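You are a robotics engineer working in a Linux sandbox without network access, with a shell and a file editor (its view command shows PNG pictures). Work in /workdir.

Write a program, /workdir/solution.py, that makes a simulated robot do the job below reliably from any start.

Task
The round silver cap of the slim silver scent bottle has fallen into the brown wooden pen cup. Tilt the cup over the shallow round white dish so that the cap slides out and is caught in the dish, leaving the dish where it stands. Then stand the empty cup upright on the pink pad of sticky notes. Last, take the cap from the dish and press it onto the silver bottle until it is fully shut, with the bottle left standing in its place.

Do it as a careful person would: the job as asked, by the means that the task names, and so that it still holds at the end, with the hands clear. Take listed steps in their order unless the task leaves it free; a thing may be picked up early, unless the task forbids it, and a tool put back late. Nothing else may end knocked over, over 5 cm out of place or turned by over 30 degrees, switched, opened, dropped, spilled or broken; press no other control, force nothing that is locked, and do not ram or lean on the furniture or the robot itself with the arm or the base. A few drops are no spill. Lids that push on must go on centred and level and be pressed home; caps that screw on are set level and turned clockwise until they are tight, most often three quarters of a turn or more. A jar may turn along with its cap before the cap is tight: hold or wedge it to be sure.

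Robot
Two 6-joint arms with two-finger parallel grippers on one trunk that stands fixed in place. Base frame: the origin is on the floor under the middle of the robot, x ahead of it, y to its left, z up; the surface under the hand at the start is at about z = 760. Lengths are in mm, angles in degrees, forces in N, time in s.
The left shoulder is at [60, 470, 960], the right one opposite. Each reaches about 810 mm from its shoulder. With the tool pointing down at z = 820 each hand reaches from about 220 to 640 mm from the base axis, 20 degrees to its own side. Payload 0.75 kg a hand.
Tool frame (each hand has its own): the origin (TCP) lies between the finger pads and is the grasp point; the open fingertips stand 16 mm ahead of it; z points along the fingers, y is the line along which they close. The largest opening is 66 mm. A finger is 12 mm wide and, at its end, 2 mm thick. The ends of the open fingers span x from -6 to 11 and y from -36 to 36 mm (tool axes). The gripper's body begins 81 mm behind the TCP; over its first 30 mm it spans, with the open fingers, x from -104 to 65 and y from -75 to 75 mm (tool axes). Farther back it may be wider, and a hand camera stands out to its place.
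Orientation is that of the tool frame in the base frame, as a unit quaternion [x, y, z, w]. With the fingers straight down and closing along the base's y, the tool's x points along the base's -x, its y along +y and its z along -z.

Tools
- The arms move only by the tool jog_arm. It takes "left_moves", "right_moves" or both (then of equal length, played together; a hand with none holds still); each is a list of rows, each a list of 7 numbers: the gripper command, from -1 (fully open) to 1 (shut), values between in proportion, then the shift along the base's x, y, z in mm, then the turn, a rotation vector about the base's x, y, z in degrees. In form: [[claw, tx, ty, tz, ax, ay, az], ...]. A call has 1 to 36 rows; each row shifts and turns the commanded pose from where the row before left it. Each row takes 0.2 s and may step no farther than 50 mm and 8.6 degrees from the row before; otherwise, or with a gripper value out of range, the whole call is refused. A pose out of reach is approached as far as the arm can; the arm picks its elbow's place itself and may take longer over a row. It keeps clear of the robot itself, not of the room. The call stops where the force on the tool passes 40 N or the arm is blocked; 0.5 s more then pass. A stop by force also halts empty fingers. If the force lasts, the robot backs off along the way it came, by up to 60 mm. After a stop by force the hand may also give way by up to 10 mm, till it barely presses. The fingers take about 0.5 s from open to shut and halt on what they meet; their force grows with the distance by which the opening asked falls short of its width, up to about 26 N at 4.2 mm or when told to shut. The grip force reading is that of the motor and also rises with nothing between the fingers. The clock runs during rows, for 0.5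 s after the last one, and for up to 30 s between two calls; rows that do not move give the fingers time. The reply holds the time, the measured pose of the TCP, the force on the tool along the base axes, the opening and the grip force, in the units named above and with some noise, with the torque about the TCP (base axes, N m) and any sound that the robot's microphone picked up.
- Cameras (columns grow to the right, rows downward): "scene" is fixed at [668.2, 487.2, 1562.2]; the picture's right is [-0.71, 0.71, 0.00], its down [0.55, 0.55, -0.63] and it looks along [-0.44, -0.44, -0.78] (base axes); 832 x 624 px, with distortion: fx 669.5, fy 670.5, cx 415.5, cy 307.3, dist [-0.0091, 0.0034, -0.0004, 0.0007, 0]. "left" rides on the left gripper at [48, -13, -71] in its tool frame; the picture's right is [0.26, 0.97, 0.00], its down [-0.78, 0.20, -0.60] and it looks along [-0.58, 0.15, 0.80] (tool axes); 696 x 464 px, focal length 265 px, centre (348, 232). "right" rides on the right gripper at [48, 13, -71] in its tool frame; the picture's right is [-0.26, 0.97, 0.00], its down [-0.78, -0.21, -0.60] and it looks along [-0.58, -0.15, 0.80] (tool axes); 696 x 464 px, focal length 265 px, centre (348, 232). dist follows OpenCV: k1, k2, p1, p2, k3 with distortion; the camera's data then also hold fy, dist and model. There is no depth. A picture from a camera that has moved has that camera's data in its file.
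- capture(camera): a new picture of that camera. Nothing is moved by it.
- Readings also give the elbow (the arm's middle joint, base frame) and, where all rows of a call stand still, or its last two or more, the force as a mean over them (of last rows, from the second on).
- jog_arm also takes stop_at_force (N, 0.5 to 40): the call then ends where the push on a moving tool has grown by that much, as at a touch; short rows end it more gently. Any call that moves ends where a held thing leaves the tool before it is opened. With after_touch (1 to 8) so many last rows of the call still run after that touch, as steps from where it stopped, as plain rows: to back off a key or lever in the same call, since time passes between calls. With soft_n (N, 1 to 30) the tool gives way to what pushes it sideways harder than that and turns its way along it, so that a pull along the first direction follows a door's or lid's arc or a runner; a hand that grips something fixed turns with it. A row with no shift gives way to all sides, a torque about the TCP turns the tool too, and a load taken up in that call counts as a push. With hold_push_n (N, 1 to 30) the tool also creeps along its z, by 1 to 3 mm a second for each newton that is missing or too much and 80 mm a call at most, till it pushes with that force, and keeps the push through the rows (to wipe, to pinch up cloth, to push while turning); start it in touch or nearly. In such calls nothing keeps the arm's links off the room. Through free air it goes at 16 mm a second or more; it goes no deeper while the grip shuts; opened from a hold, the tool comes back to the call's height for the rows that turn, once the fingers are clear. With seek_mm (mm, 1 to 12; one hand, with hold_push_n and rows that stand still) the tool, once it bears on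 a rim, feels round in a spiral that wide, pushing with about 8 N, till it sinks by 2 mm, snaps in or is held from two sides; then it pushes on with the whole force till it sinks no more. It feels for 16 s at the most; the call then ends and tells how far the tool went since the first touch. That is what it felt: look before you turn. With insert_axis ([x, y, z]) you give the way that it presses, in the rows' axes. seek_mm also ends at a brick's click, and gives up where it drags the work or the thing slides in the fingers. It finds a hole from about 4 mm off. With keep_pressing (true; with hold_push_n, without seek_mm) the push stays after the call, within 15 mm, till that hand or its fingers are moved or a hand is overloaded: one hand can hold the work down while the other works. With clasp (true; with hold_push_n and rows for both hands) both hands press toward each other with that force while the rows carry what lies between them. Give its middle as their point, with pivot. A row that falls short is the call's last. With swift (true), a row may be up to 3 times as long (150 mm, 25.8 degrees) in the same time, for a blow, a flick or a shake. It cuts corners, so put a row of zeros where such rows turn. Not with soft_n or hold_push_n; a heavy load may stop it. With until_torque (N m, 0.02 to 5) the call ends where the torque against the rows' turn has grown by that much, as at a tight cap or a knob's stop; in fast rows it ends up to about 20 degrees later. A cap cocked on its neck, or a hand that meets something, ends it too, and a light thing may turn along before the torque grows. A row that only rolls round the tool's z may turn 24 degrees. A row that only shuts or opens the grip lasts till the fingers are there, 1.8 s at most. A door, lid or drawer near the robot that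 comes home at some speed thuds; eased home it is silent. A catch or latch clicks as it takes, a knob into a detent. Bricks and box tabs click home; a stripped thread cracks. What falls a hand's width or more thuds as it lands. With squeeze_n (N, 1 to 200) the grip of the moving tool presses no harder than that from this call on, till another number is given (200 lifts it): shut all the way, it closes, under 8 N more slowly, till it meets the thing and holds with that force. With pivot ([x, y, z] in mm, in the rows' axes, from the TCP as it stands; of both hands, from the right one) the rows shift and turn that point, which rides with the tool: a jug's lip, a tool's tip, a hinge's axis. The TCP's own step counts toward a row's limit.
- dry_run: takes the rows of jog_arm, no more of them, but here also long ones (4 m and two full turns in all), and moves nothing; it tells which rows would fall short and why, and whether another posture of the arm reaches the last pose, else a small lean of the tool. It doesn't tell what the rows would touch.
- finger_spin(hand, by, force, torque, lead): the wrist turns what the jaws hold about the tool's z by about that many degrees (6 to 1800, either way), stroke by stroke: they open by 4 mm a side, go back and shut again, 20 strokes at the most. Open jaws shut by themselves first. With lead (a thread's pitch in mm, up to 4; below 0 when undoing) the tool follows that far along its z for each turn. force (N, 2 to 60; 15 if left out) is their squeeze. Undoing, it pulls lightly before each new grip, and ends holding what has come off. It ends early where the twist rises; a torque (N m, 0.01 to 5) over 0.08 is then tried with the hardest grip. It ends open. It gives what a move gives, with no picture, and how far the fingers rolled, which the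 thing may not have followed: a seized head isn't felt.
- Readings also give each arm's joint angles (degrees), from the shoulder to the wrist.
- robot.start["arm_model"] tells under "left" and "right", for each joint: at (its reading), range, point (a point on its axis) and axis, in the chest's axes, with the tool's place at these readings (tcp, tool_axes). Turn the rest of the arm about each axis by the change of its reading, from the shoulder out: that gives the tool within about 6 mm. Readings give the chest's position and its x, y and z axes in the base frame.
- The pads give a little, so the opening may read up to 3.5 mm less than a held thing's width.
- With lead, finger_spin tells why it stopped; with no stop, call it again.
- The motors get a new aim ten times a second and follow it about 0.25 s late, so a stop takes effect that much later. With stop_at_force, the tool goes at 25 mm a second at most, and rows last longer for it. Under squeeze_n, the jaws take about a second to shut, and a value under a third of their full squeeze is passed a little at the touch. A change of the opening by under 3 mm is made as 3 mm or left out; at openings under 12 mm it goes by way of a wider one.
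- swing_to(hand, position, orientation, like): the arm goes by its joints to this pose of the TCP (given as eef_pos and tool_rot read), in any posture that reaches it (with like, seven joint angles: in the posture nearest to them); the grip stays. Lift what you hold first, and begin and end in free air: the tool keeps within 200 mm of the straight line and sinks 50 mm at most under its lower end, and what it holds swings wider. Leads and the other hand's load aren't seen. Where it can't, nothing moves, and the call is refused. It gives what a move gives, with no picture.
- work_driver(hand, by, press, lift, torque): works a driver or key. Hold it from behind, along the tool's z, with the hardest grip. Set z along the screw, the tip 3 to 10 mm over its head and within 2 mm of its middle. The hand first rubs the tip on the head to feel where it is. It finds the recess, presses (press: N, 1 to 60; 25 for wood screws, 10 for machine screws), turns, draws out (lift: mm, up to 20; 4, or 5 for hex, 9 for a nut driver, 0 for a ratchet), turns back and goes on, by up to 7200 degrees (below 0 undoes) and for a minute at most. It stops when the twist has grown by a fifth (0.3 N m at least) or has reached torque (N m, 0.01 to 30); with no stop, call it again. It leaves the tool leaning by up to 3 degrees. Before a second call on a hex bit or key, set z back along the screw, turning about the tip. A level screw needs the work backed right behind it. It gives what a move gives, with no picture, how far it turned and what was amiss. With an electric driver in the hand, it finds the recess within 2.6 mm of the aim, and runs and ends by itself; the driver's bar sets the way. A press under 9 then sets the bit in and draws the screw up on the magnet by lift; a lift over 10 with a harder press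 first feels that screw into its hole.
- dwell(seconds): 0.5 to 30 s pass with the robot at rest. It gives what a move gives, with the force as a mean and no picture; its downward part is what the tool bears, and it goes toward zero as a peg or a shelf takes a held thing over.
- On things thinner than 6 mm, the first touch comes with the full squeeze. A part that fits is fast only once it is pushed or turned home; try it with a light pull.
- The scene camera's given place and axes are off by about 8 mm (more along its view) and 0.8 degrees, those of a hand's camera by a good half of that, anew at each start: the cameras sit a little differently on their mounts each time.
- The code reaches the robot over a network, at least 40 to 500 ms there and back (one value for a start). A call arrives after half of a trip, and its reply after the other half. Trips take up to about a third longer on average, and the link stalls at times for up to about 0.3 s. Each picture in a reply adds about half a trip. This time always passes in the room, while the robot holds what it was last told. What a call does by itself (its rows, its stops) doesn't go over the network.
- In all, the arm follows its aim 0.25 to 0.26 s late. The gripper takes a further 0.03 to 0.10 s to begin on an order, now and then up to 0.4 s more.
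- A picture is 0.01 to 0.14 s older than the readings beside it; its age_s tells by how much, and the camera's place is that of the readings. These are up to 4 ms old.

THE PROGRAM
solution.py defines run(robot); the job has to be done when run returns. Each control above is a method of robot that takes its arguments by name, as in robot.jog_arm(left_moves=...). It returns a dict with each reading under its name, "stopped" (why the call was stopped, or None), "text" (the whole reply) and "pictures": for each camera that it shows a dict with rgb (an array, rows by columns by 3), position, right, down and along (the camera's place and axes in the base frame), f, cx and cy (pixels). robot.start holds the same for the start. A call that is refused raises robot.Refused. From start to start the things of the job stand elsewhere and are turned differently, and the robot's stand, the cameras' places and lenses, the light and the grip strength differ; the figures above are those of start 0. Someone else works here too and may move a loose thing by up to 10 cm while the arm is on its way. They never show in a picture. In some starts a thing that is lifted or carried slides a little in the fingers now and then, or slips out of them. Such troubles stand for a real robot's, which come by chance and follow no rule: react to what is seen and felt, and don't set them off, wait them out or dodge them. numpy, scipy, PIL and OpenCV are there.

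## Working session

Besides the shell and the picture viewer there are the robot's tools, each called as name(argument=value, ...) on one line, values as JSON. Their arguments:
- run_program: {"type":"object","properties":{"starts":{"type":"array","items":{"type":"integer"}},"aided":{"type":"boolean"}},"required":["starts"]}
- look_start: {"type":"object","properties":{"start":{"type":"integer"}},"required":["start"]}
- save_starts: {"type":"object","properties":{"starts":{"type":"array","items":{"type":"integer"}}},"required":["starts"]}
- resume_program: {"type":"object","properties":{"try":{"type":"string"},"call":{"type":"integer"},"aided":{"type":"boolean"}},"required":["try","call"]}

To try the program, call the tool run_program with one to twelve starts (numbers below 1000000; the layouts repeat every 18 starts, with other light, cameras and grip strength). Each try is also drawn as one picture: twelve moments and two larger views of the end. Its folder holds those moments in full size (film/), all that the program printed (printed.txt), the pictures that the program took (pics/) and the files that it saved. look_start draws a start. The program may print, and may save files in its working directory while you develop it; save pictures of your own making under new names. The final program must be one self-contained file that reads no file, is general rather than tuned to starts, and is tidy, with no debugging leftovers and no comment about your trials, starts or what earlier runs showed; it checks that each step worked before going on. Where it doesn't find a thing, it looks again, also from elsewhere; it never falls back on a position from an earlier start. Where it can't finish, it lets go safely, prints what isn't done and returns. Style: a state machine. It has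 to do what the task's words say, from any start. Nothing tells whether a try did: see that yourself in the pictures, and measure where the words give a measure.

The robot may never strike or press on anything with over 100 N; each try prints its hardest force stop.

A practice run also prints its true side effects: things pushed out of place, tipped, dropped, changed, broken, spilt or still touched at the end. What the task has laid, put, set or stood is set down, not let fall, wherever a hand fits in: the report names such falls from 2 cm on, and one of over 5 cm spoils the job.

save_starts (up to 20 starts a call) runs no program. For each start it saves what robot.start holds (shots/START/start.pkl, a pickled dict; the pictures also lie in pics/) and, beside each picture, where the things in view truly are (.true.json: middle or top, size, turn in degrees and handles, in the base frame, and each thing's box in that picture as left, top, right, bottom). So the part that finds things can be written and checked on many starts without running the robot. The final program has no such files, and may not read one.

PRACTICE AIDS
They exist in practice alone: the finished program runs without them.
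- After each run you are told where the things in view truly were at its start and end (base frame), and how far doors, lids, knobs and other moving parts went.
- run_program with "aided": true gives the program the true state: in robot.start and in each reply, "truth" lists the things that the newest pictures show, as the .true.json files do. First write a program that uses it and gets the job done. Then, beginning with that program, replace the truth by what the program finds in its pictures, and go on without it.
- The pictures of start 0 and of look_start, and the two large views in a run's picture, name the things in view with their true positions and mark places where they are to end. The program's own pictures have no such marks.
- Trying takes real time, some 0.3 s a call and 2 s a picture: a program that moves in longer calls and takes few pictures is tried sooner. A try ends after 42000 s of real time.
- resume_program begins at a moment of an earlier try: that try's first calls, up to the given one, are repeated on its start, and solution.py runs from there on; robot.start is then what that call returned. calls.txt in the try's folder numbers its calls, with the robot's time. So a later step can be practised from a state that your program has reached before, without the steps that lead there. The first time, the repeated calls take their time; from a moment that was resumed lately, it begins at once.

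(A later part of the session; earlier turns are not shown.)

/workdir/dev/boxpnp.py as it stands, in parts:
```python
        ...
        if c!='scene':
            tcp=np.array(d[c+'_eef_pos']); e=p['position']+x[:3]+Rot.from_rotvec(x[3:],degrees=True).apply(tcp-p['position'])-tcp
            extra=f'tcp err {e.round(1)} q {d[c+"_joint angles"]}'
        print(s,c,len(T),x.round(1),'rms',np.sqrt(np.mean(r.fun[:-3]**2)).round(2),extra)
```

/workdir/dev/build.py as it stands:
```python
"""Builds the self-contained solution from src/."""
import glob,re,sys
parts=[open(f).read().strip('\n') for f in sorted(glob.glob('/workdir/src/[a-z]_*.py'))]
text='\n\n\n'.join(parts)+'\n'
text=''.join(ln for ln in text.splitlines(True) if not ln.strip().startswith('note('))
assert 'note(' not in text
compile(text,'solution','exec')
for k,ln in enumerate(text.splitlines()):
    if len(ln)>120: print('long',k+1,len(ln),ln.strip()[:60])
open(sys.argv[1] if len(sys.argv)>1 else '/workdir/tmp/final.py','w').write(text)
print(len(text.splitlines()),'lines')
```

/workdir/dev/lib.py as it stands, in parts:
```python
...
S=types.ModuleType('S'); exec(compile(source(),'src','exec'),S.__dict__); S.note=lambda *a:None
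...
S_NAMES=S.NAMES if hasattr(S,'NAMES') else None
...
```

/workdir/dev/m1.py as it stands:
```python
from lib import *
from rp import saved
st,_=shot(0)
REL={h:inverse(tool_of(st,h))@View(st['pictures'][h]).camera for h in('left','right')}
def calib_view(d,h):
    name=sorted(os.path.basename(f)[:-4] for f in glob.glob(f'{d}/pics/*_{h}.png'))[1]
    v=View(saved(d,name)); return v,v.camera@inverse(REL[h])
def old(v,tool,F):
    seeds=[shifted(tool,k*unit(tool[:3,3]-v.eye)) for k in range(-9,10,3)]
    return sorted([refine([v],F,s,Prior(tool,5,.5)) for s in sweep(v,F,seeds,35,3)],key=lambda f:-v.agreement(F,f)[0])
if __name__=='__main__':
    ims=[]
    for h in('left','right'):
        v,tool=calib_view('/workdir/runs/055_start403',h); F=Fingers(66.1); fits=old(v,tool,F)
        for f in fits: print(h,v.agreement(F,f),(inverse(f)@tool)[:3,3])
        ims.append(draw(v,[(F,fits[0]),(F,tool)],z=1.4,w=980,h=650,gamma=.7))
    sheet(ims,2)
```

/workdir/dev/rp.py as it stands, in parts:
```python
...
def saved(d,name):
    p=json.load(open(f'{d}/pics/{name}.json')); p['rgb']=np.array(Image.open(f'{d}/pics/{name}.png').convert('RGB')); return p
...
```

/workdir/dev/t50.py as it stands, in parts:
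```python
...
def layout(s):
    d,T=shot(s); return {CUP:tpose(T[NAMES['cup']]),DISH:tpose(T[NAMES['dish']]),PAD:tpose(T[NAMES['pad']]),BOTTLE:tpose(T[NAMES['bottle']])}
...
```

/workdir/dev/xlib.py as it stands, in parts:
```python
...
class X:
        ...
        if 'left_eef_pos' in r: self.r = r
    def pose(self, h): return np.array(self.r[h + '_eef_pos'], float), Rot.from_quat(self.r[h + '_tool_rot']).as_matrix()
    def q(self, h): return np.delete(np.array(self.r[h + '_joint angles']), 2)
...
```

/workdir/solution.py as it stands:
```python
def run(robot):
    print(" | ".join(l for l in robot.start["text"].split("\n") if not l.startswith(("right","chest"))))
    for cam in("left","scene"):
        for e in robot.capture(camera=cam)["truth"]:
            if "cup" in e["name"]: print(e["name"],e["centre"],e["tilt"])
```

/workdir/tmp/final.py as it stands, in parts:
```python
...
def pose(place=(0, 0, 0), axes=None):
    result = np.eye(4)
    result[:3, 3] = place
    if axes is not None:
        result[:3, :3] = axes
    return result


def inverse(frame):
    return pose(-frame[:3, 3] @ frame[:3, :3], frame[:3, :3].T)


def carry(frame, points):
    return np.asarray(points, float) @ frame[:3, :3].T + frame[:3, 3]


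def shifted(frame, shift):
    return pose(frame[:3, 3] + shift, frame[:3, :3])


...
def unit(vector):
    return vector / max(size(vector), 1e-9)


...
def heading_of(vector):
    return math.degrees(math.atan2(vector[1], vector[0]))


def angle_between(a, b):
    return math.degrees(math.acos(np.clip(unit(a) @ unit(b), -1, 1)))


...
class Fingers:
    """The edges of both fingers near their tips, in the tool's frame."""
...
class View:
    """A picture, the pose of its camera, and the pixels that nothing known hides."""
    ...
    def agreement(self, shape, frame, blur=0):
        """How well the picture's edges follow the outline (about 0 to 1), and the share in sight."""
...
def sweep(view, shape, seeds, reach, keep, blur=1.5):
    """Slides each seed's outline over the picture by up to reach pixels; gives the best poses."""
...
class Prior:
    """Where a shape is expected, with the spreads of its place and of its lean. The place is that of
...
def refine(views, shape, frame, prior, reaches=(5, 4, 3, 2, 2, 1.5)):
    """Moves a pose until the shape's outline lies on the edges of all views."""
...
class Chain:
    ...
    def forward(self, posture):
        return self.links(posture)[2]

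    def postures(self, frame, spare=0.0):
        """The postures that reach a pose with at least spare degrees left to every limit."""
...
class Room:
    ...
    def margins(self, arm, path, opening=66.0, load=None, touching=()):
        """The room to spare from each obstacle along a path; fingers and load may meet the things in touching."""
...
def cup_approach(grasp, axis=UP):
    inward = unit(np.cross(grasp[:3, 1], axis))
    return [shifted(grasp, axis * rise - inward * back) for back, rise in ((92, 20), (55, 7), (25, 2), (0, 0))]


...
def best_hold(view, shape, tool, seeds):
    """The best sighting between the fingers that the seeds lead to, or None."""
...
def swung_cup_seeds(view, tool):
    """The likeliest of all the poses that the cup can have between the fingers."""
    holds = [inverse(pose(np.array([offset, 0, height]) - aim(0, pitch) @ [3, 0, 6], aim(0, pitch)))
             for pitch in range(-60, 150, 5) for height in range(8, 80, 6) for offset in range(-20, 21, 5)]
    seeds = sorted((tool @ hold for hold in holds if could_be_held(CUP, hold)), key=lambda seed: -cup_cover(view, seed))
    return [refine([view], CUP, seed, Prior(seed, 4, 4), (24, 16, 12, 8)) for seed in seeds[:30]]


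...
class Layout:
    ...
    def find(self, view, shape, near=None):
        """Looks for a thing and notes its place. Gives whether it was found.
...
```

```bash
cd /workdir/dev; cat > m3.py <<'E'
from m1 import *
import h as H
d='/workdir/runs/068_start504'
S.note=lambda w,*a:print('  ',w,*map(H.fmt,a))
class Rb:
    start=dict(st); Refused=Exception
job=S.Job(Rb)
for a in job.rig.arms:
    T=a.forward(PARKED); Rb.start[a.name+'_eef_pos']=T[:3,3]; Rb.start[a.name+'_tool_rot']=Rotation.from_matrix(T[:3,:3]).as_quat(); Rb.start[a.name+'_joint angles']=np.insert(PARKED,2,0)
v=View(saved(d,'006_scene'))
for s in(CUP,DISH,PAD,BOTTLE): job.layout.find(v,s)
v=View(saved(d,'066_scene')); job.layout.find(v,CUP); cup=job.layout[CUP]; print(cup, heading_of(cup[:3,0]))
room=job.layout.room()
for arm in job.rig.arms:
  for side in range(6):
    for pitch,height in((35,40),):
        axes=aim(60*side,pitch); g=cup@pose(UP*height-axes@[3,0,4],axes); fr=cup_approach(g,cup[:3,2])
        P=[arm.postures(f,-20) for f in fr]
        print(arm.name,round(heading_of(g[:3,2])),[p[0].round() for p in (P[0],P[-1]) if p], {S_NAMES.get(k,k):round(x) for k,x in room.margins(arm,[p[0] for p in P],66,None,[CUP]).items() if x<15} if all(P) else None)
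# hold
v,tool=calib_view(d,'left'); F=Fingers(66.1)
seeds=[shifted(tool,k*unit(tool[:3,3]-v.eye)) for k in range(-24,25,2)]
best=max([refine([v],F,s,Prior(tool,5,.5)) for s in sweep(v,F,seeds,70,6)],key=lambda f:v.agreement(F,f)[0]); M=inverse(best)@tool; print(M[:3,3],v.agreement(F,best))
for n in('025','028','046'):
    v=View(saved(d,n+'_left')); tool=v.camera@inverse(REL['left']); v.camera=tool@M@inverse(tool)@v.camera
    s=best_hold(v,CUP,tool,swung_cup_seeds(v,tool)); L=inverse(s.frame)@tool
    print(n,s.fit,carry(L,[3,0,4]),'pitch',90-angle_between(L[:3,2],-UP),heading_of(L[:3,1]))
E
python3 m3.py; grep -h -B1 -E "^[0-9]+ down " ../runs/0{46,47,54,67}_*/dbg.txt | grep -E "load.*cup" | sed -E 's/.*\] ([0-9.]+) \|.*/\1/' | sort -n | tr '\n' ' '
```

```text
   find cup <1.23/1.00 [461.1 205.  754.1] h-107 t0> <0.65/1.00 [470.2 196.3 760.5] h145 t0>
   find dish <0.94/1.00 [415.5  86.  752.6] h-177 t1> <0.37/1.00 [375.  474.6 759.7] h125 t0>
   find pad <1.02/1.00 [430.8 360.3 753.6] h124 t1> <0.75/1.00 [444.9 355.2 756.5] h73 t1>
   find bottle <0.85/1.00 [371.7 -18.8 753.9] h-180 t1> <0.42/1.00 [380.1 -21.7 758. ] h-49 t1>
   find cup <0.40/1.00 [454.3 285.7 758.6] h-128 t1> <0.31/1.00 [462.2 280.5 758.7] h-110 t0>
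[[ -0.38  -0.33  -0.86 475.71]
 [ -0.58  -0.64   0.5  294.49]
 [ -0.72   0.69   0.05 777.78]
 [  0.     0.     0.     1.  ]] -123.3552321664018
left -77 [array([-10.,  25., 117.,  66.,  59., 108.]), array([ -0.,  33., 122.,  83.,  51.,  94.])] {'table': -15, 'cup': 8, 'pad': -10}
left -84 [array([-19.,  70.,  90.,  81., 104., 121.]), array([ -7.,  64., 104.,  91., 100., 113.])] {'table': -103, 'cup': 8, 'pad': -12}
left -50 [] None
left 13 [array([  42.,   77.,  106., -123.,  126., -120.])] None
left 24 [array([  65.,   43.,  121.,  -86.,   77., -101.]), array([  50.,   47.,  124., -104.,   74.,  -94.])] {'table': -44, 'deck': -30, 'cup': 8, 'pad': 6}
left -7 [array([  33.,    4.,  134.,  -56.,   17., -132.]), array([  28.,   22.,  133., -124.,   14.,  -66.])] {'table': -4, 'cup': 8, 'pad': 5}
right -77 [] None
right -84 [] None
right -50 [] None
right 13 [] None
right 24 [] None
right -7 [] None
[-0.58  0.94  3.46] (1.2987485987109237, 1.0)
025 1.0656362067210816 [ 0.57 -0.08 38.09] pitch 35.34464811314938 89.98204968551924
028 0.9053157703069916 [17.06 -0.23 62.15] pitch 80.44795725376468 88.12227836173716
046 0.9880517096730864 [17.13 -0.16 62.12] pitch 80.5600710644265 88.22616192527805
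56.30 56.50 56.50 59.20 
```

resume_program(try="068_start504", call=38, aided=true)

```text
start 504: the program ran to its end; ended at 75 s after 2 calls; force stops 0; side effects: wood cup is still touched; picture: runs/072_start504/film.png
truly, at the start (base frame, mm): wooden pen cup middle [451.0, 201.0, 812.0], turned -167.0 degrees; trinket dish middle [405.0, 81.0, 772.0], turned 174.0 degrees; sticky notes middle [421.0, 358.0, 765.0], turned 78.0 degrees; silver scent bottle middle [357.0, -24.0, 819.0], turned -131.0 degrees
truly, at the end (base frame, mm): wooden pen cup middle [456.0, 206.0, 821.0], turned 149.0 degrees; trinket dish middle [405.0, 81.0, 772.0], turned 174.0 degrees; sticky notes middle [421.0, 358.0, 765.0], turned 78.0 degrees; silver scent bottle middle [357.0, -24.0, 819.0], turned -131.0 degrees; table ironing board middle [665.0, 150.0, 768.0], turned -90.0 degrees; creased handkerchief middle [668.0, 147.0, 777.0], its own corners [[526.0, 285.0, 778.0], [528.0, 26.0, 780.0], [793.0, 20.0, 777.0], [791.0, 279.0, 781.0]], 100% lying open; mobile phone middle [525.0, 475.0, 765.0], turned 76.0 degrees; power bank middle [515.0, 575.0, 771.0], turned 108.0 degrees; teaspoon middle [490.0, -320.0, 767.0], turned -78.0 degrees; grey charging lead middle [789.0, 494.0, 782.0]
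truly, parts that move: dial turns from 0 (shut) to 355 (open) degrees: 0 at the start, 0 to 0 on the way, 0 at the end; iron heat dial turns from 0 (shut) to 270 (open) degrees: 0 at the start, 0 to 0 on the way, 0 at the end
taken
wooden pen cup [456.0, 206.0, 821.0] 1
wooden pen cup [456.0, 206.0, 821.0] 1
```

```bash
cd /workdir/dev; python3 build.py; cd ..; cp tmp/final.py solution.py; wc -l solution.py; ls; ls src dev old; ls tries 2>/dev/null | tail -30
```

```text
2348 lines
2348 solution.py
dev
old
pics
runs
shots
solution.py
src
start0
tmp
dev:
__pycache__
ba.py
boxpnp.py
build.py
e1.py
e10.py
e11.py
e12.py
e13.py
e14.py
e15.py
e16.py
e17.py
e18.py
e19.py
e2.py
e20.py
e21.py
e22.py
e23.py
e3.py
e30.py
e31.py
e32.py
e33.py
e4.py
e5.py
e6.py
e7.py
e8.py
e9.py
e90.py
e91.py
e92.py
e93.py
e94.py
ed.py
experiments.py
g1.py
g2.py
g3.py
g4.py
g5.py
g6.py
g7.py
geo.py
h.py
lib.py
m1.py
m2.py
m3.py
mkcap.py
mkcup.py
mkset.py
mont.py
parked.py
peek.py
rp.py
sm.py
spy.py
sq.py
stub.py
t1.py
t10.py
t11.py
t12.py
t13.py
t14.py
t15.py
t16.py
t17.py
t18.py
t19.py
t2.py
t20.py
t21.py
t22.py
t23.py
t24.py
t25.py
t26.py
t27.py
t28.py
t29.py
t3.py
t30.py
t31.py
t32.py
t33.py
t34.py
t35.py
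t36.py
t37.py
t38.py
t4.py
t40.py
t41.py
t42.py
t43.py
t44.py
t45.py
t46.py
t47.py
t48.py
t49.py
t5.py
t50.py
t51.py
t52.py
t53.py
t54.py
t55.py
t56.py
t57.py
t58.py
t59.py
t6.py
t60.py
t61.py
t62.py
t63.py
t64.py
t65.py
t66.py
t67.py
t68.py
t69.py
t7.py
t70.py
t71.py
t72.py
t73.py
t74.py
t75.py
t76.py
t8.py
t80.py
t81.py
t82.py
t83.py
t84.py
t85.py
t86.py
t87.py
t88.py
t89.py
t9.py
t90.py
t91.py
t92.py
t93.py
t94.py
t95.py
t96.py
t97.py
t98.py
t99.py
xlib.py

old:
i_gauge.py
src1
src10
src11
src12
src13
src2
src3
src4
src5
src6
src7
src8
src9

src:
a_base.py
b_shapes.py
c_vision.py
d_arm.py
e_room.py
f_plans.py
g_find.py
h_table.py
i_gauge.py
j_job.py
```

```bash
cd /workdir; wc -l src/*; cat src/j_job.py | sed -n 1,520p
```

```text
   101 src/a_base.py
   156 src/b_shapes.py
   220 src/c_vision.py
   306 src/d_arm.py
   104 src/e_room.py
   365 src/f_plans.py
   267 src/g_find.py
    98 src/h_table.py
    87 src/i_gauge.py
   671 src/j_job.py
  2375 total


# ---------------------------------------------------------------- the job

PARKED = np.array([0.0, -52.0, 133.0, 0.0, 82.0, 0.0])
POURED = "tilting the cap out of the cup into the dish"
STOOD = "standing the cup on the pad"
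SHUT = "pressing the cap home on the bottle"


class Job:
    """The state machine. Each state is a method that checks its own result and gives the next state.
    A state that raises Setback is followed by recover, which goes on from what is not yet done.
    failures counts each arm's setbacks since something was last picked up."""
    MOST_SETBACKS, MOST_VISITS = 14, 12
    AIM_SHIFTS = ((0, 0), (1.3, 0), (-1.3, 0), (0, 0), (0.5, 1.2), (0.5, -1.2), (2.8, 0), (-2.8, 0))
    PRESS_SHIFTS = ((0, 0), (0, -3), (0, 3), (-3, 0), (3, 0))

    def __init__(self, robot):
        self.rig = Rig(robot)
        self.layout = Layout(self.rig)
        self.arm = self.rig.arms[0]
        self.done, self.cap_is_out = set(), False
        self.plan = self.gauge = self.cap = self.cup_home = self.first_views = self.handy = None
        self.aim_shifts, self.press_shifts = itertools.cycle(self.AIM_SHIFTS), itertools.cycle(self.PRESS_SHIFTS)
        self.sights, self.blind_headings, self.rests_tried = [], [], np.zeros(len(CAP_RESTS))
        self.visits, self.failures = collections.Counter(), collections.Counter()

    def run(self):
        state = self.begin
        while state:
            name = state.__name__
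            self.visits[name] += 1
            note("state", name)
            try:
                if self.visits[name] > (self.MOST_SETBACKS if name in ("recover", "survey") else self.MOST_VISITS):
                    print(f"Giving up: {name} has been tried too often.")
                    break
                state = state()
            except (Setback, np.linalg.LinAlgError, cv2.error) as setback:
                print(f"Setback in {name}: {setback}.")
                self.failures[self.arm] += 1
                state = self.recover
        self.let_go()
        for step in (POURED, STOOD, SHUT):
            print("Done:" if step in self.done else "Not done:", step)

    # -- moving about

    def room(self):
        return self.layout.room_for(self.arm)

    def travel(self, arm, goal):
        steepest = 180 if self.cap_is_out or self.failures[self.arm] > 4 else 75
        path = route(arm, self.layout.room_for(arm), arm.joints, goal, max(arm.opening, 20), arm.load, steepest)
        if path is None:
            raise Setback(f"the {arm.name} arm has no free way")
        arm.run(path)

    def park(self, arm):
        if np.abs(arm.joints - PARKED).max() > 7:
            self.travel(arm, PARKED)

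    def set_off(self, plan, otherwise="there is no way to do it"):
        """Takes up a plan and goes to where it begins, with the other arm out of the way."""
        if not plan:
            raise Setback(otherwise)
        note("plan", plan)
        self.plan, self.arm = plan, self.arm if self.arm.load else plan.arm
        self.park(self.rig.other(plan.arm))
        self.travel(plan.arm, plan.path[0])

    def either_arm(self, planner, room=None):
        """The better of the two arms' plans. The arm that is out already is favoured, unless it keeps failing."""
        def merit(plan):
            return plan.merit + 4 * (plan.arm is self.arm) - 25 * max(0, self.failures[plan.arm] - 1)

        plans = [planner(arm, room or self.layout.room()) for arm in self.rig.arms]
        return max(filter(None, plans), key=merit, default=None)

    def hand_views(self):
        return [arm.look() for arm in self.rig.arms]

    def anything_moved(self):
        return bool(self.layout.recheck(self.layout.scene()))

    def take_hold(self, shape, held):
        arm = self.arm
        arm.grip(0)
        if not 1.2 * shape.radius < arm.opening < 2.4 * shape.radius:
            raise Setback(f"the fingers missed the {NAMES[shape]}")
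        arm.load = Load(shape, held)
        self.failures.clear()
        self.layout.places.pop(shape, None)

    def pick_up(self, shape, held, lift):
        arm = self.arm
        self.take_hold(shape, held)
        arm.move(shifted(arm.tool, UP * lift), 8)
        follow_load(arm, arm.look())

    def set_down(self, support, place, target, opening):
        """Lowers the load until it touches, and lets go of it.
        target gives the tool's pose for a place of the support."""
        arm, best = self.arm, 0.0
        for rise, doubt in ((22, 17), (10, 10), (-4, 3)):
            view = arm.look()
            follow_load(arm, view)
            if support:
                view.hide(carry(arm.tool, arm.load.points), 4)
                seen = track(view, support, place, doubt, 2)
                note(NAMES[support], seen)
                telling = seen.share > 0.5 or seen.share > 0.15 and seen.fit > best + 0.2
                if seen.fit > GOOD_FIT[support] - 0.12 * (support is DISH) and telling:
                    place, best = seen.frame, seen.fit
                elif not best and seen.share > 0.3:
                    raise self.layout.miss(support)
            if rise > 0:
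                arm.move(shifted(target(place), UP * rise), 5, within=2)
            else:
                arm.lower(shifted(target(place), UP * rise))
        note("down", arm.held[:3, 3] - place[:3, 3], arm.reading("force"))
        thing, arm.load = arm.held, None
        arm.grip(opening)
        return thing, place

    # -- looking round

    def begin(self):
        for arm in self.rig.arms:
            arm.calibrate()
            arm.run(blend(arm.joints, PARKED, 4))
            if arm.mount_fit < 1.15:
                arm.calibrate()
        return self.survey

    def survey(self):
        """Looks for the things that are unknown or in doubt: in the scene, and then with a free hand."""
        layout = self.layout
        view = layout.scene()
        self.first_views, self.handy = self.first_views or [view, *self.hand_views()], None
        layout.recheck(view)
        wanted = [CUP, DISH, PAD, CAPPED if CAPPED in layout.places else BOTTLE]
        missing = [shape for shape in wanted if (shape not in layout.places or shape in layout.doubted)
                   and not (self.arm.load and self.arm.load.shape is shape) and not layout.find(view, shape)]
        layout.doubted.clear()
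        if CUP in missing and not self.arm.load and self.cup_stuck_in_hand():
            missing.remove(CUP)
        places = [layout[shape][:3, 3] for shape in missing if shape in layout.places]
        for place in [*places, *block((470, 470), (-80, 360), (TABLE, TABLE), 220)]:
            look = missing and self.either_arm(lambda arm, room: not arm.load and lookout(arm, room, place))
            if look:
                self.set_off(look)
                view = look.arm.look()
                missing = [shape for shape in missing if not layout.find(view, shape)]
        return self.next_step()

    def cup_stuck_in_hand(self):
        """Takes hold of the cup again if it has stuck between open fingers, and gives whether it has."""
        for arm in self.rig.arms:
            view = arm.look().with_nothing_hidden()
            seen = best_hold(view, CUP, arm.tool, swung_cup_seeds(view, arm.tool))
            if seen and seen.sure:
                self.arm = arm
                self.take_hold(CUP, inverse(arm.tool) @ seen.frame)
                return True
        return False

    def next_step(self):
        """The state that is due. A cup that has swung its mouth round to the palm,
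        or keeps causing setbacks, is first put down and taken anew."""
        load, places = self.arm.load, self.layout.places
        if CUP in places and PAD in places:
            if places[CUP][2, 2] < 0.9 or size((places[CUP] - places[PAD])[:2, 3]) > 25:
                self.done.discard(STOOD)
        if load and load.shape is CUP:
            if self.failures[self.arm] > 3:
                return self.lower_load
            if load.frame[0, 2] > -0.45 or self.failures[self.arm] == 3:
                return self.put_cup_down
            return self.reach_pad if self.cap_is_out else self.reach_dish
        if load:
            return self.reach_bottle if STOOD in self.done else self.lay_cap
        if not self.cap_is_out or STOOD not in self.done:
            return self.reach_cup
        if SHUT in self.done:
            return self.finish
        return self.reach_top if CAPPED in places else self.find_cap

    # -- the cup

    def cup_plan(self, cup):
        """The best grasp of the cup. An arm that can both pour and stand it is preferred;
        else the arms share the work."""
        layout = self.layout
        rest = layout.room(without=CUP)

        def planner(arm, room):
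            grasp = best_of(cup_grasps(arm, room, cup))
            if not grasp:
                return None
            load = Load(CUP, inverse(grasp.end) @ cup)
            steps = [(cup_pour, layout[DISH]), (cup_stand, pad_top(layout[PAD]))][self.cap_is_out:]
            moves = [step(arm, rest, load, place) for step, place in steps]
            grasp.leads_on = bool(moves[0])
            if grasp.leads_on:
                grasp.lead_into(moves[0])
            for (step, place), move, cost in zip(steps, moves, (1000, 100)):
                farther = shifted(place, unit((place[:3, 3] - arm.shoulder) * [1, 1, 0]) * 25)
                grasp.merit += move.merit - 25 * (not step(arm, rest, load, farther)) if move else -cost
            return grasp

        return self.either_arm(planner, Room({**layout.places, CUP: cup}, rest.back))

    def reach_cup(self):
        self.set_off(self.cup_plan(self.layout[CUP]), "no arm can take the cup")
        self.arm.grip(66)
        return self.reach_cup if self.anything_moved() else self.take_cup

    def take_cup(self):
        arm, cup = self.arm, self.layout[CUP]
        held = inverse(self.plan.end) @ cup
        for step, doubt in ((1, 19), (2, 4), (3, 3), (3, 2)):
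            seen = track(arm.look(), CUP, cup, doubt, 2.5)
            note("cup", seen, difference(cup, seen.frame))
            if seen.fit < GOOD_FIT[CUP]:
                raise self.layout.miss(CUP)
            cup = seen.frame
            self.layout.measured(CUP, cup)
            arm.move(cup_approach(cup @ inverse(held), cup[:3, 2])[step], 8, within=2)
        self.cup_home = cup[:3, 3]
        self.done.discard(STOOD)
        self.pick_up(CUP, held, 20)
        lean = turn_vector(align(arm.held[:3, 2], UP))
        if size(lean) > 60:
            arm.move(shifted(turned(arm.tool, turn(lean - 50 * unit(lean)), arm.tool[:3, 3]), UP * 30), 8)
        return self.next_step()

    def reach_dish(self):
        plan = cup_pour(self.arm, self.room(), self.arm.load, self.layout[DISH])
        if not plan:
            return self.put_cup_down
        return self.pour if self.bring_cup(plan) else self.next_step()

    def pour(self):
        arm, path = self.arm, self.plan.path
        for tilt, posture in zip(POURING_TILTS[1:], path[1:]):
            arm.run(blend(arm.joints, posture, 2 if tilt <= 90 else 0.35))
            if tilt == 90:
                arm.settle(arm.forward(posture), 3)
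            note("tilt", tilt)
        back = [raised(arm, posture, 25) for posture in path[::-1]]
        arm.run([step for a, b in zip([arm.joints, *back], back) for step in blend(a, b)])
        follow_load(arm, arm.look())
        return self.check_dish

    def check_dish(self):
        layout = self.layout
        plan = cup_stand(self.arm, self.room(), self.arm.load, pad_top(layout[PAD]))
        for posture in [plan.path[0], PARKED] if plan else [PARKED]:
            self.travel(self.arm, posture)
            view = layout.scene()
            if view.agreement(DISH, layout[DISH])[1] > 0.9:
                break
        layout.recheck(view)
        if self.dish_glitters(view):
            self.done.add(POURED)
        self.cap_is_out = POURED in self.done or self.visits["pour"] >= 3
        return self.next_step()

    def dish_glitters(self, view):
        dish = track(view, DISH, self.layout[DISH], 5, 0.7).frame
        glitter = glitter_spot(view, dish, dish[:3, 3], 36)[1]
        note("glitter", glitter)
        return glitter > CAP_GLITTER

    def reach_pad(self):
        plan = cup_stand(self.arm, self.room(), self.arm.load, pad_top(self.layout[PAD]))
        if not plan:
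            return self.put_cup_down
        return self.stand_cup if self.bring_cup(plan) else self.next_step()

    def bring_cup(self, plan):
        """Goes to where a plan for the held cup begins. Gives whether the plan still holds there."""
        arm, load = self.arm, self.arm.load
        self.set_off(plan)
        follow_load(arm, arm.look())
        return not arm.load.differs(load) and not self.anything_moved()

    def leave_cup(self, cup):
        """Draws the open fingers out sideways, since the cup is too wide for them higher up."""
        arm = self.arm
        self.layout.places[CUP] = settled(cup)
        away = cup_approach(arm.tool, cup[:3, 2])[:3]
        reached = [frame for frame in away if arm.trace(straight(arm.tool, frame), arm.joints, -4)]
        arm.move((reached or away)[0], 8)

    def stand_cup(self):
        arm, plan, layout = self.arm, self.plan, self.layout
        cup, pad = self.set_down(PAD, layout[PAD],
                                 lambda pad: stood(arm.load, pad_top(pad), plan.heading, plan.lean), 66)
        self.leave_cup(cup)
        view = arm.look()
        cup = track(view, CUP, pose(cup[:3, 3], align(cup[:3, 2], pad[:3, 2]) @ cup[:3, :3]), 9, 3)
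        if cup.fit < GOOD_FIT[CUP]:
            raise layout.miss(CUP)
        view.hide(carry(cup.frame, CUP.hull), 3)
        under = shifted(pad, UP * (cup.frame - pad_top(pad))[2, 3])
        seen = track(view, PAD, under, 10, 2)
        if seen.fit > GOOD_FIT[PAD] and seen.share > 0.15:
            under = seen.frame
        place = carry(inverse(pad_top(under)), cup.frame[:3, 3])
        note("stood", cup, seen, place, angle_between(cup.frame[:3, 2], pad[:3, 2]))
        layout.places[CUP] = pose(carry(pad_top(layout[PAD]), place * [1, 1, 0]), standing(cup.frame)[:3, :3])
        if np.abs(place[:2]).max() < 14 and angle_between(cup.frame[:3, 2], pad[:3, 2]) < 8:
            self.done.add(STOOD)
        return self.next_step()

    def put_cup_down(self):
        """Sets the cup on a free spot, if possible on one from which an arm can take it on.
        A cup that has turned too far in the fingers to be stood is laid on its side."""
        arm, plans = self.arm, []
        for leans, spot in itertools.product((STANDING_LEANS, [LYING_LEAN]), free_spots(self.room(), self.cup_home)):
            if plans and (plans[-1].leads_on or plans[0].lean not in leans):
                break
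            plan = cup_stand(arm, self.room(), arm.load, spot, leans)
            onward = plan and self.cup_plan(settled(plan.end @ arm.load.frame))
            if onward:
                plan.leads_on, plan.taker, plan.merit = onward.leads_on, onward.arm, plan.merit + onward.merit
                plans.append(plan)
        plan = best_of(plans)
        if not plan:
            raise Setback("there is no room to put the cup down")
        if not self.bring_cup(plan):
            return self.put_cup_down
        cup, _ = self.set_down(None, plan.foot, lambda foot: stood(arm.load, foot, plan.heading, plan.lean), 66)
        self.leave_cup(cup)
        self.failures.clear()
        if plan.taker is not arm:
            self.failures[arm] = 5
            self.layout.correct(-self.layout.error / 2)
        return self.recover if plan.lean == LYING_LEAN else self.next_step()

    # -- the cap

    def look_for_cap(self, place, most):
        """Looks down on a place, and again from other sides if the cap is not seen well.
        Gives whether the cap lies there, and notes how."""
        layout = self.layout
        at_dish = size(place[:2] - layout[DISH][:2, 3]) < 10
        best, cap = 1.0 if at_dish else 1.2, None
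        for _ in range(most):
            look = self.either_arm(lambda arm, room: overlook(arm, room, np.r_[place[:2], TABLE], self.sights))
            if not look:
                break
            self.set_off(look)
            self.sights.append(look.sight)
            view, dish = self.arm.look(), layout[DISH]
            if at_dish:
                dish = self.measure_dish(view)
                place = dish[:3, 3]
            elif size(place[:2] - layout[BOTTLE][:2, 3]) < 90:
                view.hide(carry(track(view, BOTTLE, layout[BOTTLE], 15, 2).frame, BOTTLE.hull))
            spot, glitter = glitter_spot(view, dish, place, 42)
            seen = glitter > CAP_GLITTER - 0.1 and search_cap(view, dish, spot)
            note("cap", glitter, seen, seen and seen.merit)
            if seen and seen.merit > best:
                best, cap = seen.merit, inverse(dish) @ seen.frame
                if seen.merit > 1.3 and seen.share > 0.98:
                    break
        if cap is None:
            return False
        level = pose(layout[DISH][:3, 3])
        self.cap, self.sights = resting(level @ cap, level), []
        return True

    def measure_dish(self, view):
        seen = track(view, DISH, self.layout[DISH], 15, 2)
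        note("dish", seen)
        if seen.fit < GOOD_FIT[DISH] - 0.12:
            raise self.layout.miss(DISH)
        dish = pose(seen.frame[:3, 3], align(UP, seen.frame[:3, 2]))
        self.layout.measured(DISH, dish)
        return dish

    def find_cap(self):
        if self.look_for_cap(self.layout[DISH][:3, 3], 3):
            self.done.add(POURED)
            return self.reach_cap
        return self.search_table

    def search_table(self):
        """Looks for the cap wherever something new glitters, and at the foot of the bottle if it has been there.
        A cap that has never been seen is taken to be still in the cup."""
        layout = self.layout
        self.park(self.arm)
        view = layout.scene()
        view.hide(carry(layout[BOTTLE], BOTTLE.hull), 6)
        if self.dish_glitters(view):
            raise Setback("the cap is not made out in the dish")
        places = layout.strays([view, *self.hand_views()], self.first_views)
        if self.visits["hook_cap"]:
            places.append(layout[BOTTLE][:3, 3])
        if any(self.look_for_cap(place, 2) for place in places):
            return self.reach_cap
        if self.cap is not None:
            raise Setback("the cap is nowhere to be seen")
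        self.done.discard(POURED)
        self.cap_is_out = False
        return self.next_step()

    def reach_cap(self):
        """Goes for a grasp that leads on to the bottle, or else for one from which the cap can be laid better."""
        cap, dish, bottle = self.cap, self.layout[DISH], self.layout[BOTTLE]
        plan = self.either_arm(lambda arm, room: cap_plan(arm, room, cap, cap_holds(arm, room, bottle)))
        if not plan:
            handy = self.handy_rests()
            plan = self.either_arm(lambda arm, room: cap_turning(arm, room, cap, dish, handy))
        self.set_off(plan, "no hand can take the cap as it lies")
        self.arm.grip(plan.opening)
        return self.take_cap

    def take_cap(self):
        arm, cap = self.arm, self.cap
        held = inverse(self.plan.end) @ cap
        for step, doubt in ((1, 10), (2, 3), (3, 2), (4, 2)):
            view = arm.look()
            seen = track(view, CAP, cap, doubt, 3, kind=GlitteringSighting)
            note("cap", seen, seen.merit)
            if step == 1:
                seen = self.second_opinion(view, seen)
                if angle_between(seen.frame[:3, 2], cap[:3, 2]) > 22 and seen.merit > 1.1:
                    turning = align(cap[:3, 2], seen.frame[:3, 2])
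                    self.cap = resting(turned(cap, turning, carry(cap, CAP.middle)), self.layout[DISH])
                    return self.reach_cap
            if seen.merit < 0.8:
                raise Setback("the cap is not where it was")
            cap = pose(seen.frame[:3, 3], align(cap[:3, 2], seen.frame[:3, 2]) @ cap[:3, :3])
            arm.move(cap_approach(cap @ inverse(held))[step], 6, within=1.5 if step > 1 else 3)
        self.cap = cap
        self.pick_up(CAP, held, 35)
        note("purchase", cap_purchase(arm.load))
        if cap_purchase(arm.load) < 2.5 and self.visits["put_cap_back"] < 3:
            return self.put_cap_back
        return self.next_step() if POURED in self.done else self.lay_cap

    def put_cap_back(self):
        """Lowers a cap that has slid out to the fingertips to where it lay, so that it can be taken anew."""
        arm = self.arm
        self.set_down(None, self.cap, lambda cap: shifted(arm.tool, carry(cap - arm.held, CAP.middle)), 36)
        arm.move(cap_approach(arm.tool)[0], 8)
        return self.next_step()

    def second_opinion(self, view, seen):
        """Searches afresh, from this second side, which way the cap points."""
        expected = carry(self.cap, CAP.middle)
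        spot = view.at_height(view.pixels(carry(seen.frame, CAP.middle)), expected[2])
        other = search_cap(view, shifted(self.layout[DISH], spot - expected), spot)
        note("other", other, other and other.merit)
        return other if other and other.merit > seen.merit + 0.12 else seen

    def handy_rests(self):
        """The merits of the ways in which the cap can rest; those that were tried already count for less."""
        layout = self.layout
        if self.handy is None and BOTTLE in layout.places:
            self.handy = handiness(self.rig.arms, layout.room(), layout[DISH], layout[BOTTLE])
        return (0 if self.handy is None else self.handy) - 20 * self.rests_tried

    def lay_cap(self):
        arm, dish = self.arm, self.layout[DISH]
        plan = cap_laying(arm, self.layout.room(), arm.load, dish, self.handy_rests())
        if not plan:
            return self.lower_load
        self.set_off(plan)
        self.rests_tried += [axis @ CAP_RESTS[plan.rest] > 0.9 for axis in CAP_RESTS]
        self.set_down(DISH, dish, lambda dish: laid(arm.load, dish, plan.end[:3, :3], plan.axis), 36)
        arm.move(cap_approach(arm.tool)[0], 8)
        return self.next_step()

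    # -- the bottle

    def reach_bottle(self):
        arm, load, bottle = self.arm, self.arm.load, self.layout[BOTTLE]
        if self.gauge and self.gauge.lost:
            self.blind_headings.append(self.gauge.heading)
            self.gauge = None
        plan = cap_fitting(arm, self.layout.room(), load, bottle, self.blind_headings)
        if not plan:
            return self.lay_cap
        self.set_off(plan)
        self.gauge = Gauge(arm, bottle, plan.heading, slack=0.03 * len(self.blind_headings))
        if not self.gauge.measure(19):
            arm.move(shifted(arm.tool, UP * 15 - arm.tool[:3, 2] * 25), 8)
            if not self.gauge.measure(33):
                raise self.layout.miss(BOTTLE)
            self.layout.places[BOTTLE] = pose((*carry(self.gauge.bottle, UP * NECK)[:2], TABLE))
            return self.reach_bottle
        return self.reach_bottle if arm.load.differs(load) else self.post_watcher

    def post_watcher(self):
        arm, watcher, bottle = self.arm, self.rig.other(self.arm), self.layout[BOTTLE]
        room = self.layout.room([ball for posture in self.plan.path[::2] for ball in arm.balls(posture)])
        post = watch_post(watcher, room, bottle, self.plan.heading + 8 * arm.sign)
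        note("plan", post)
        if post:
            with contextlib.suppress(Setback):
                self.travel(watcher, post.path[0])
                watcher.grip(66)
                self.gauge.post(watcher)
        return self.bring_cap_over

    def bring_cap_over(self):
        arm, gauge = self.arm, self.gauge
        arm.move(cap_descent(arm, arm.load, gauge.bottle, gauge.heading)[1], 8, within=4)
        return self.hook_cap if gauge.measure(5) and gauge.within_reach() else self.reach_bottle

    def hook_cap(self):
        """Comes down in small steps, and stops before a rim that lands on the neck bears on it."""
        arm, gauge = self.arm, self.gauge
        shift = about_z(gauge.heading) @ [*next(self.aim_shifts), 0]
```

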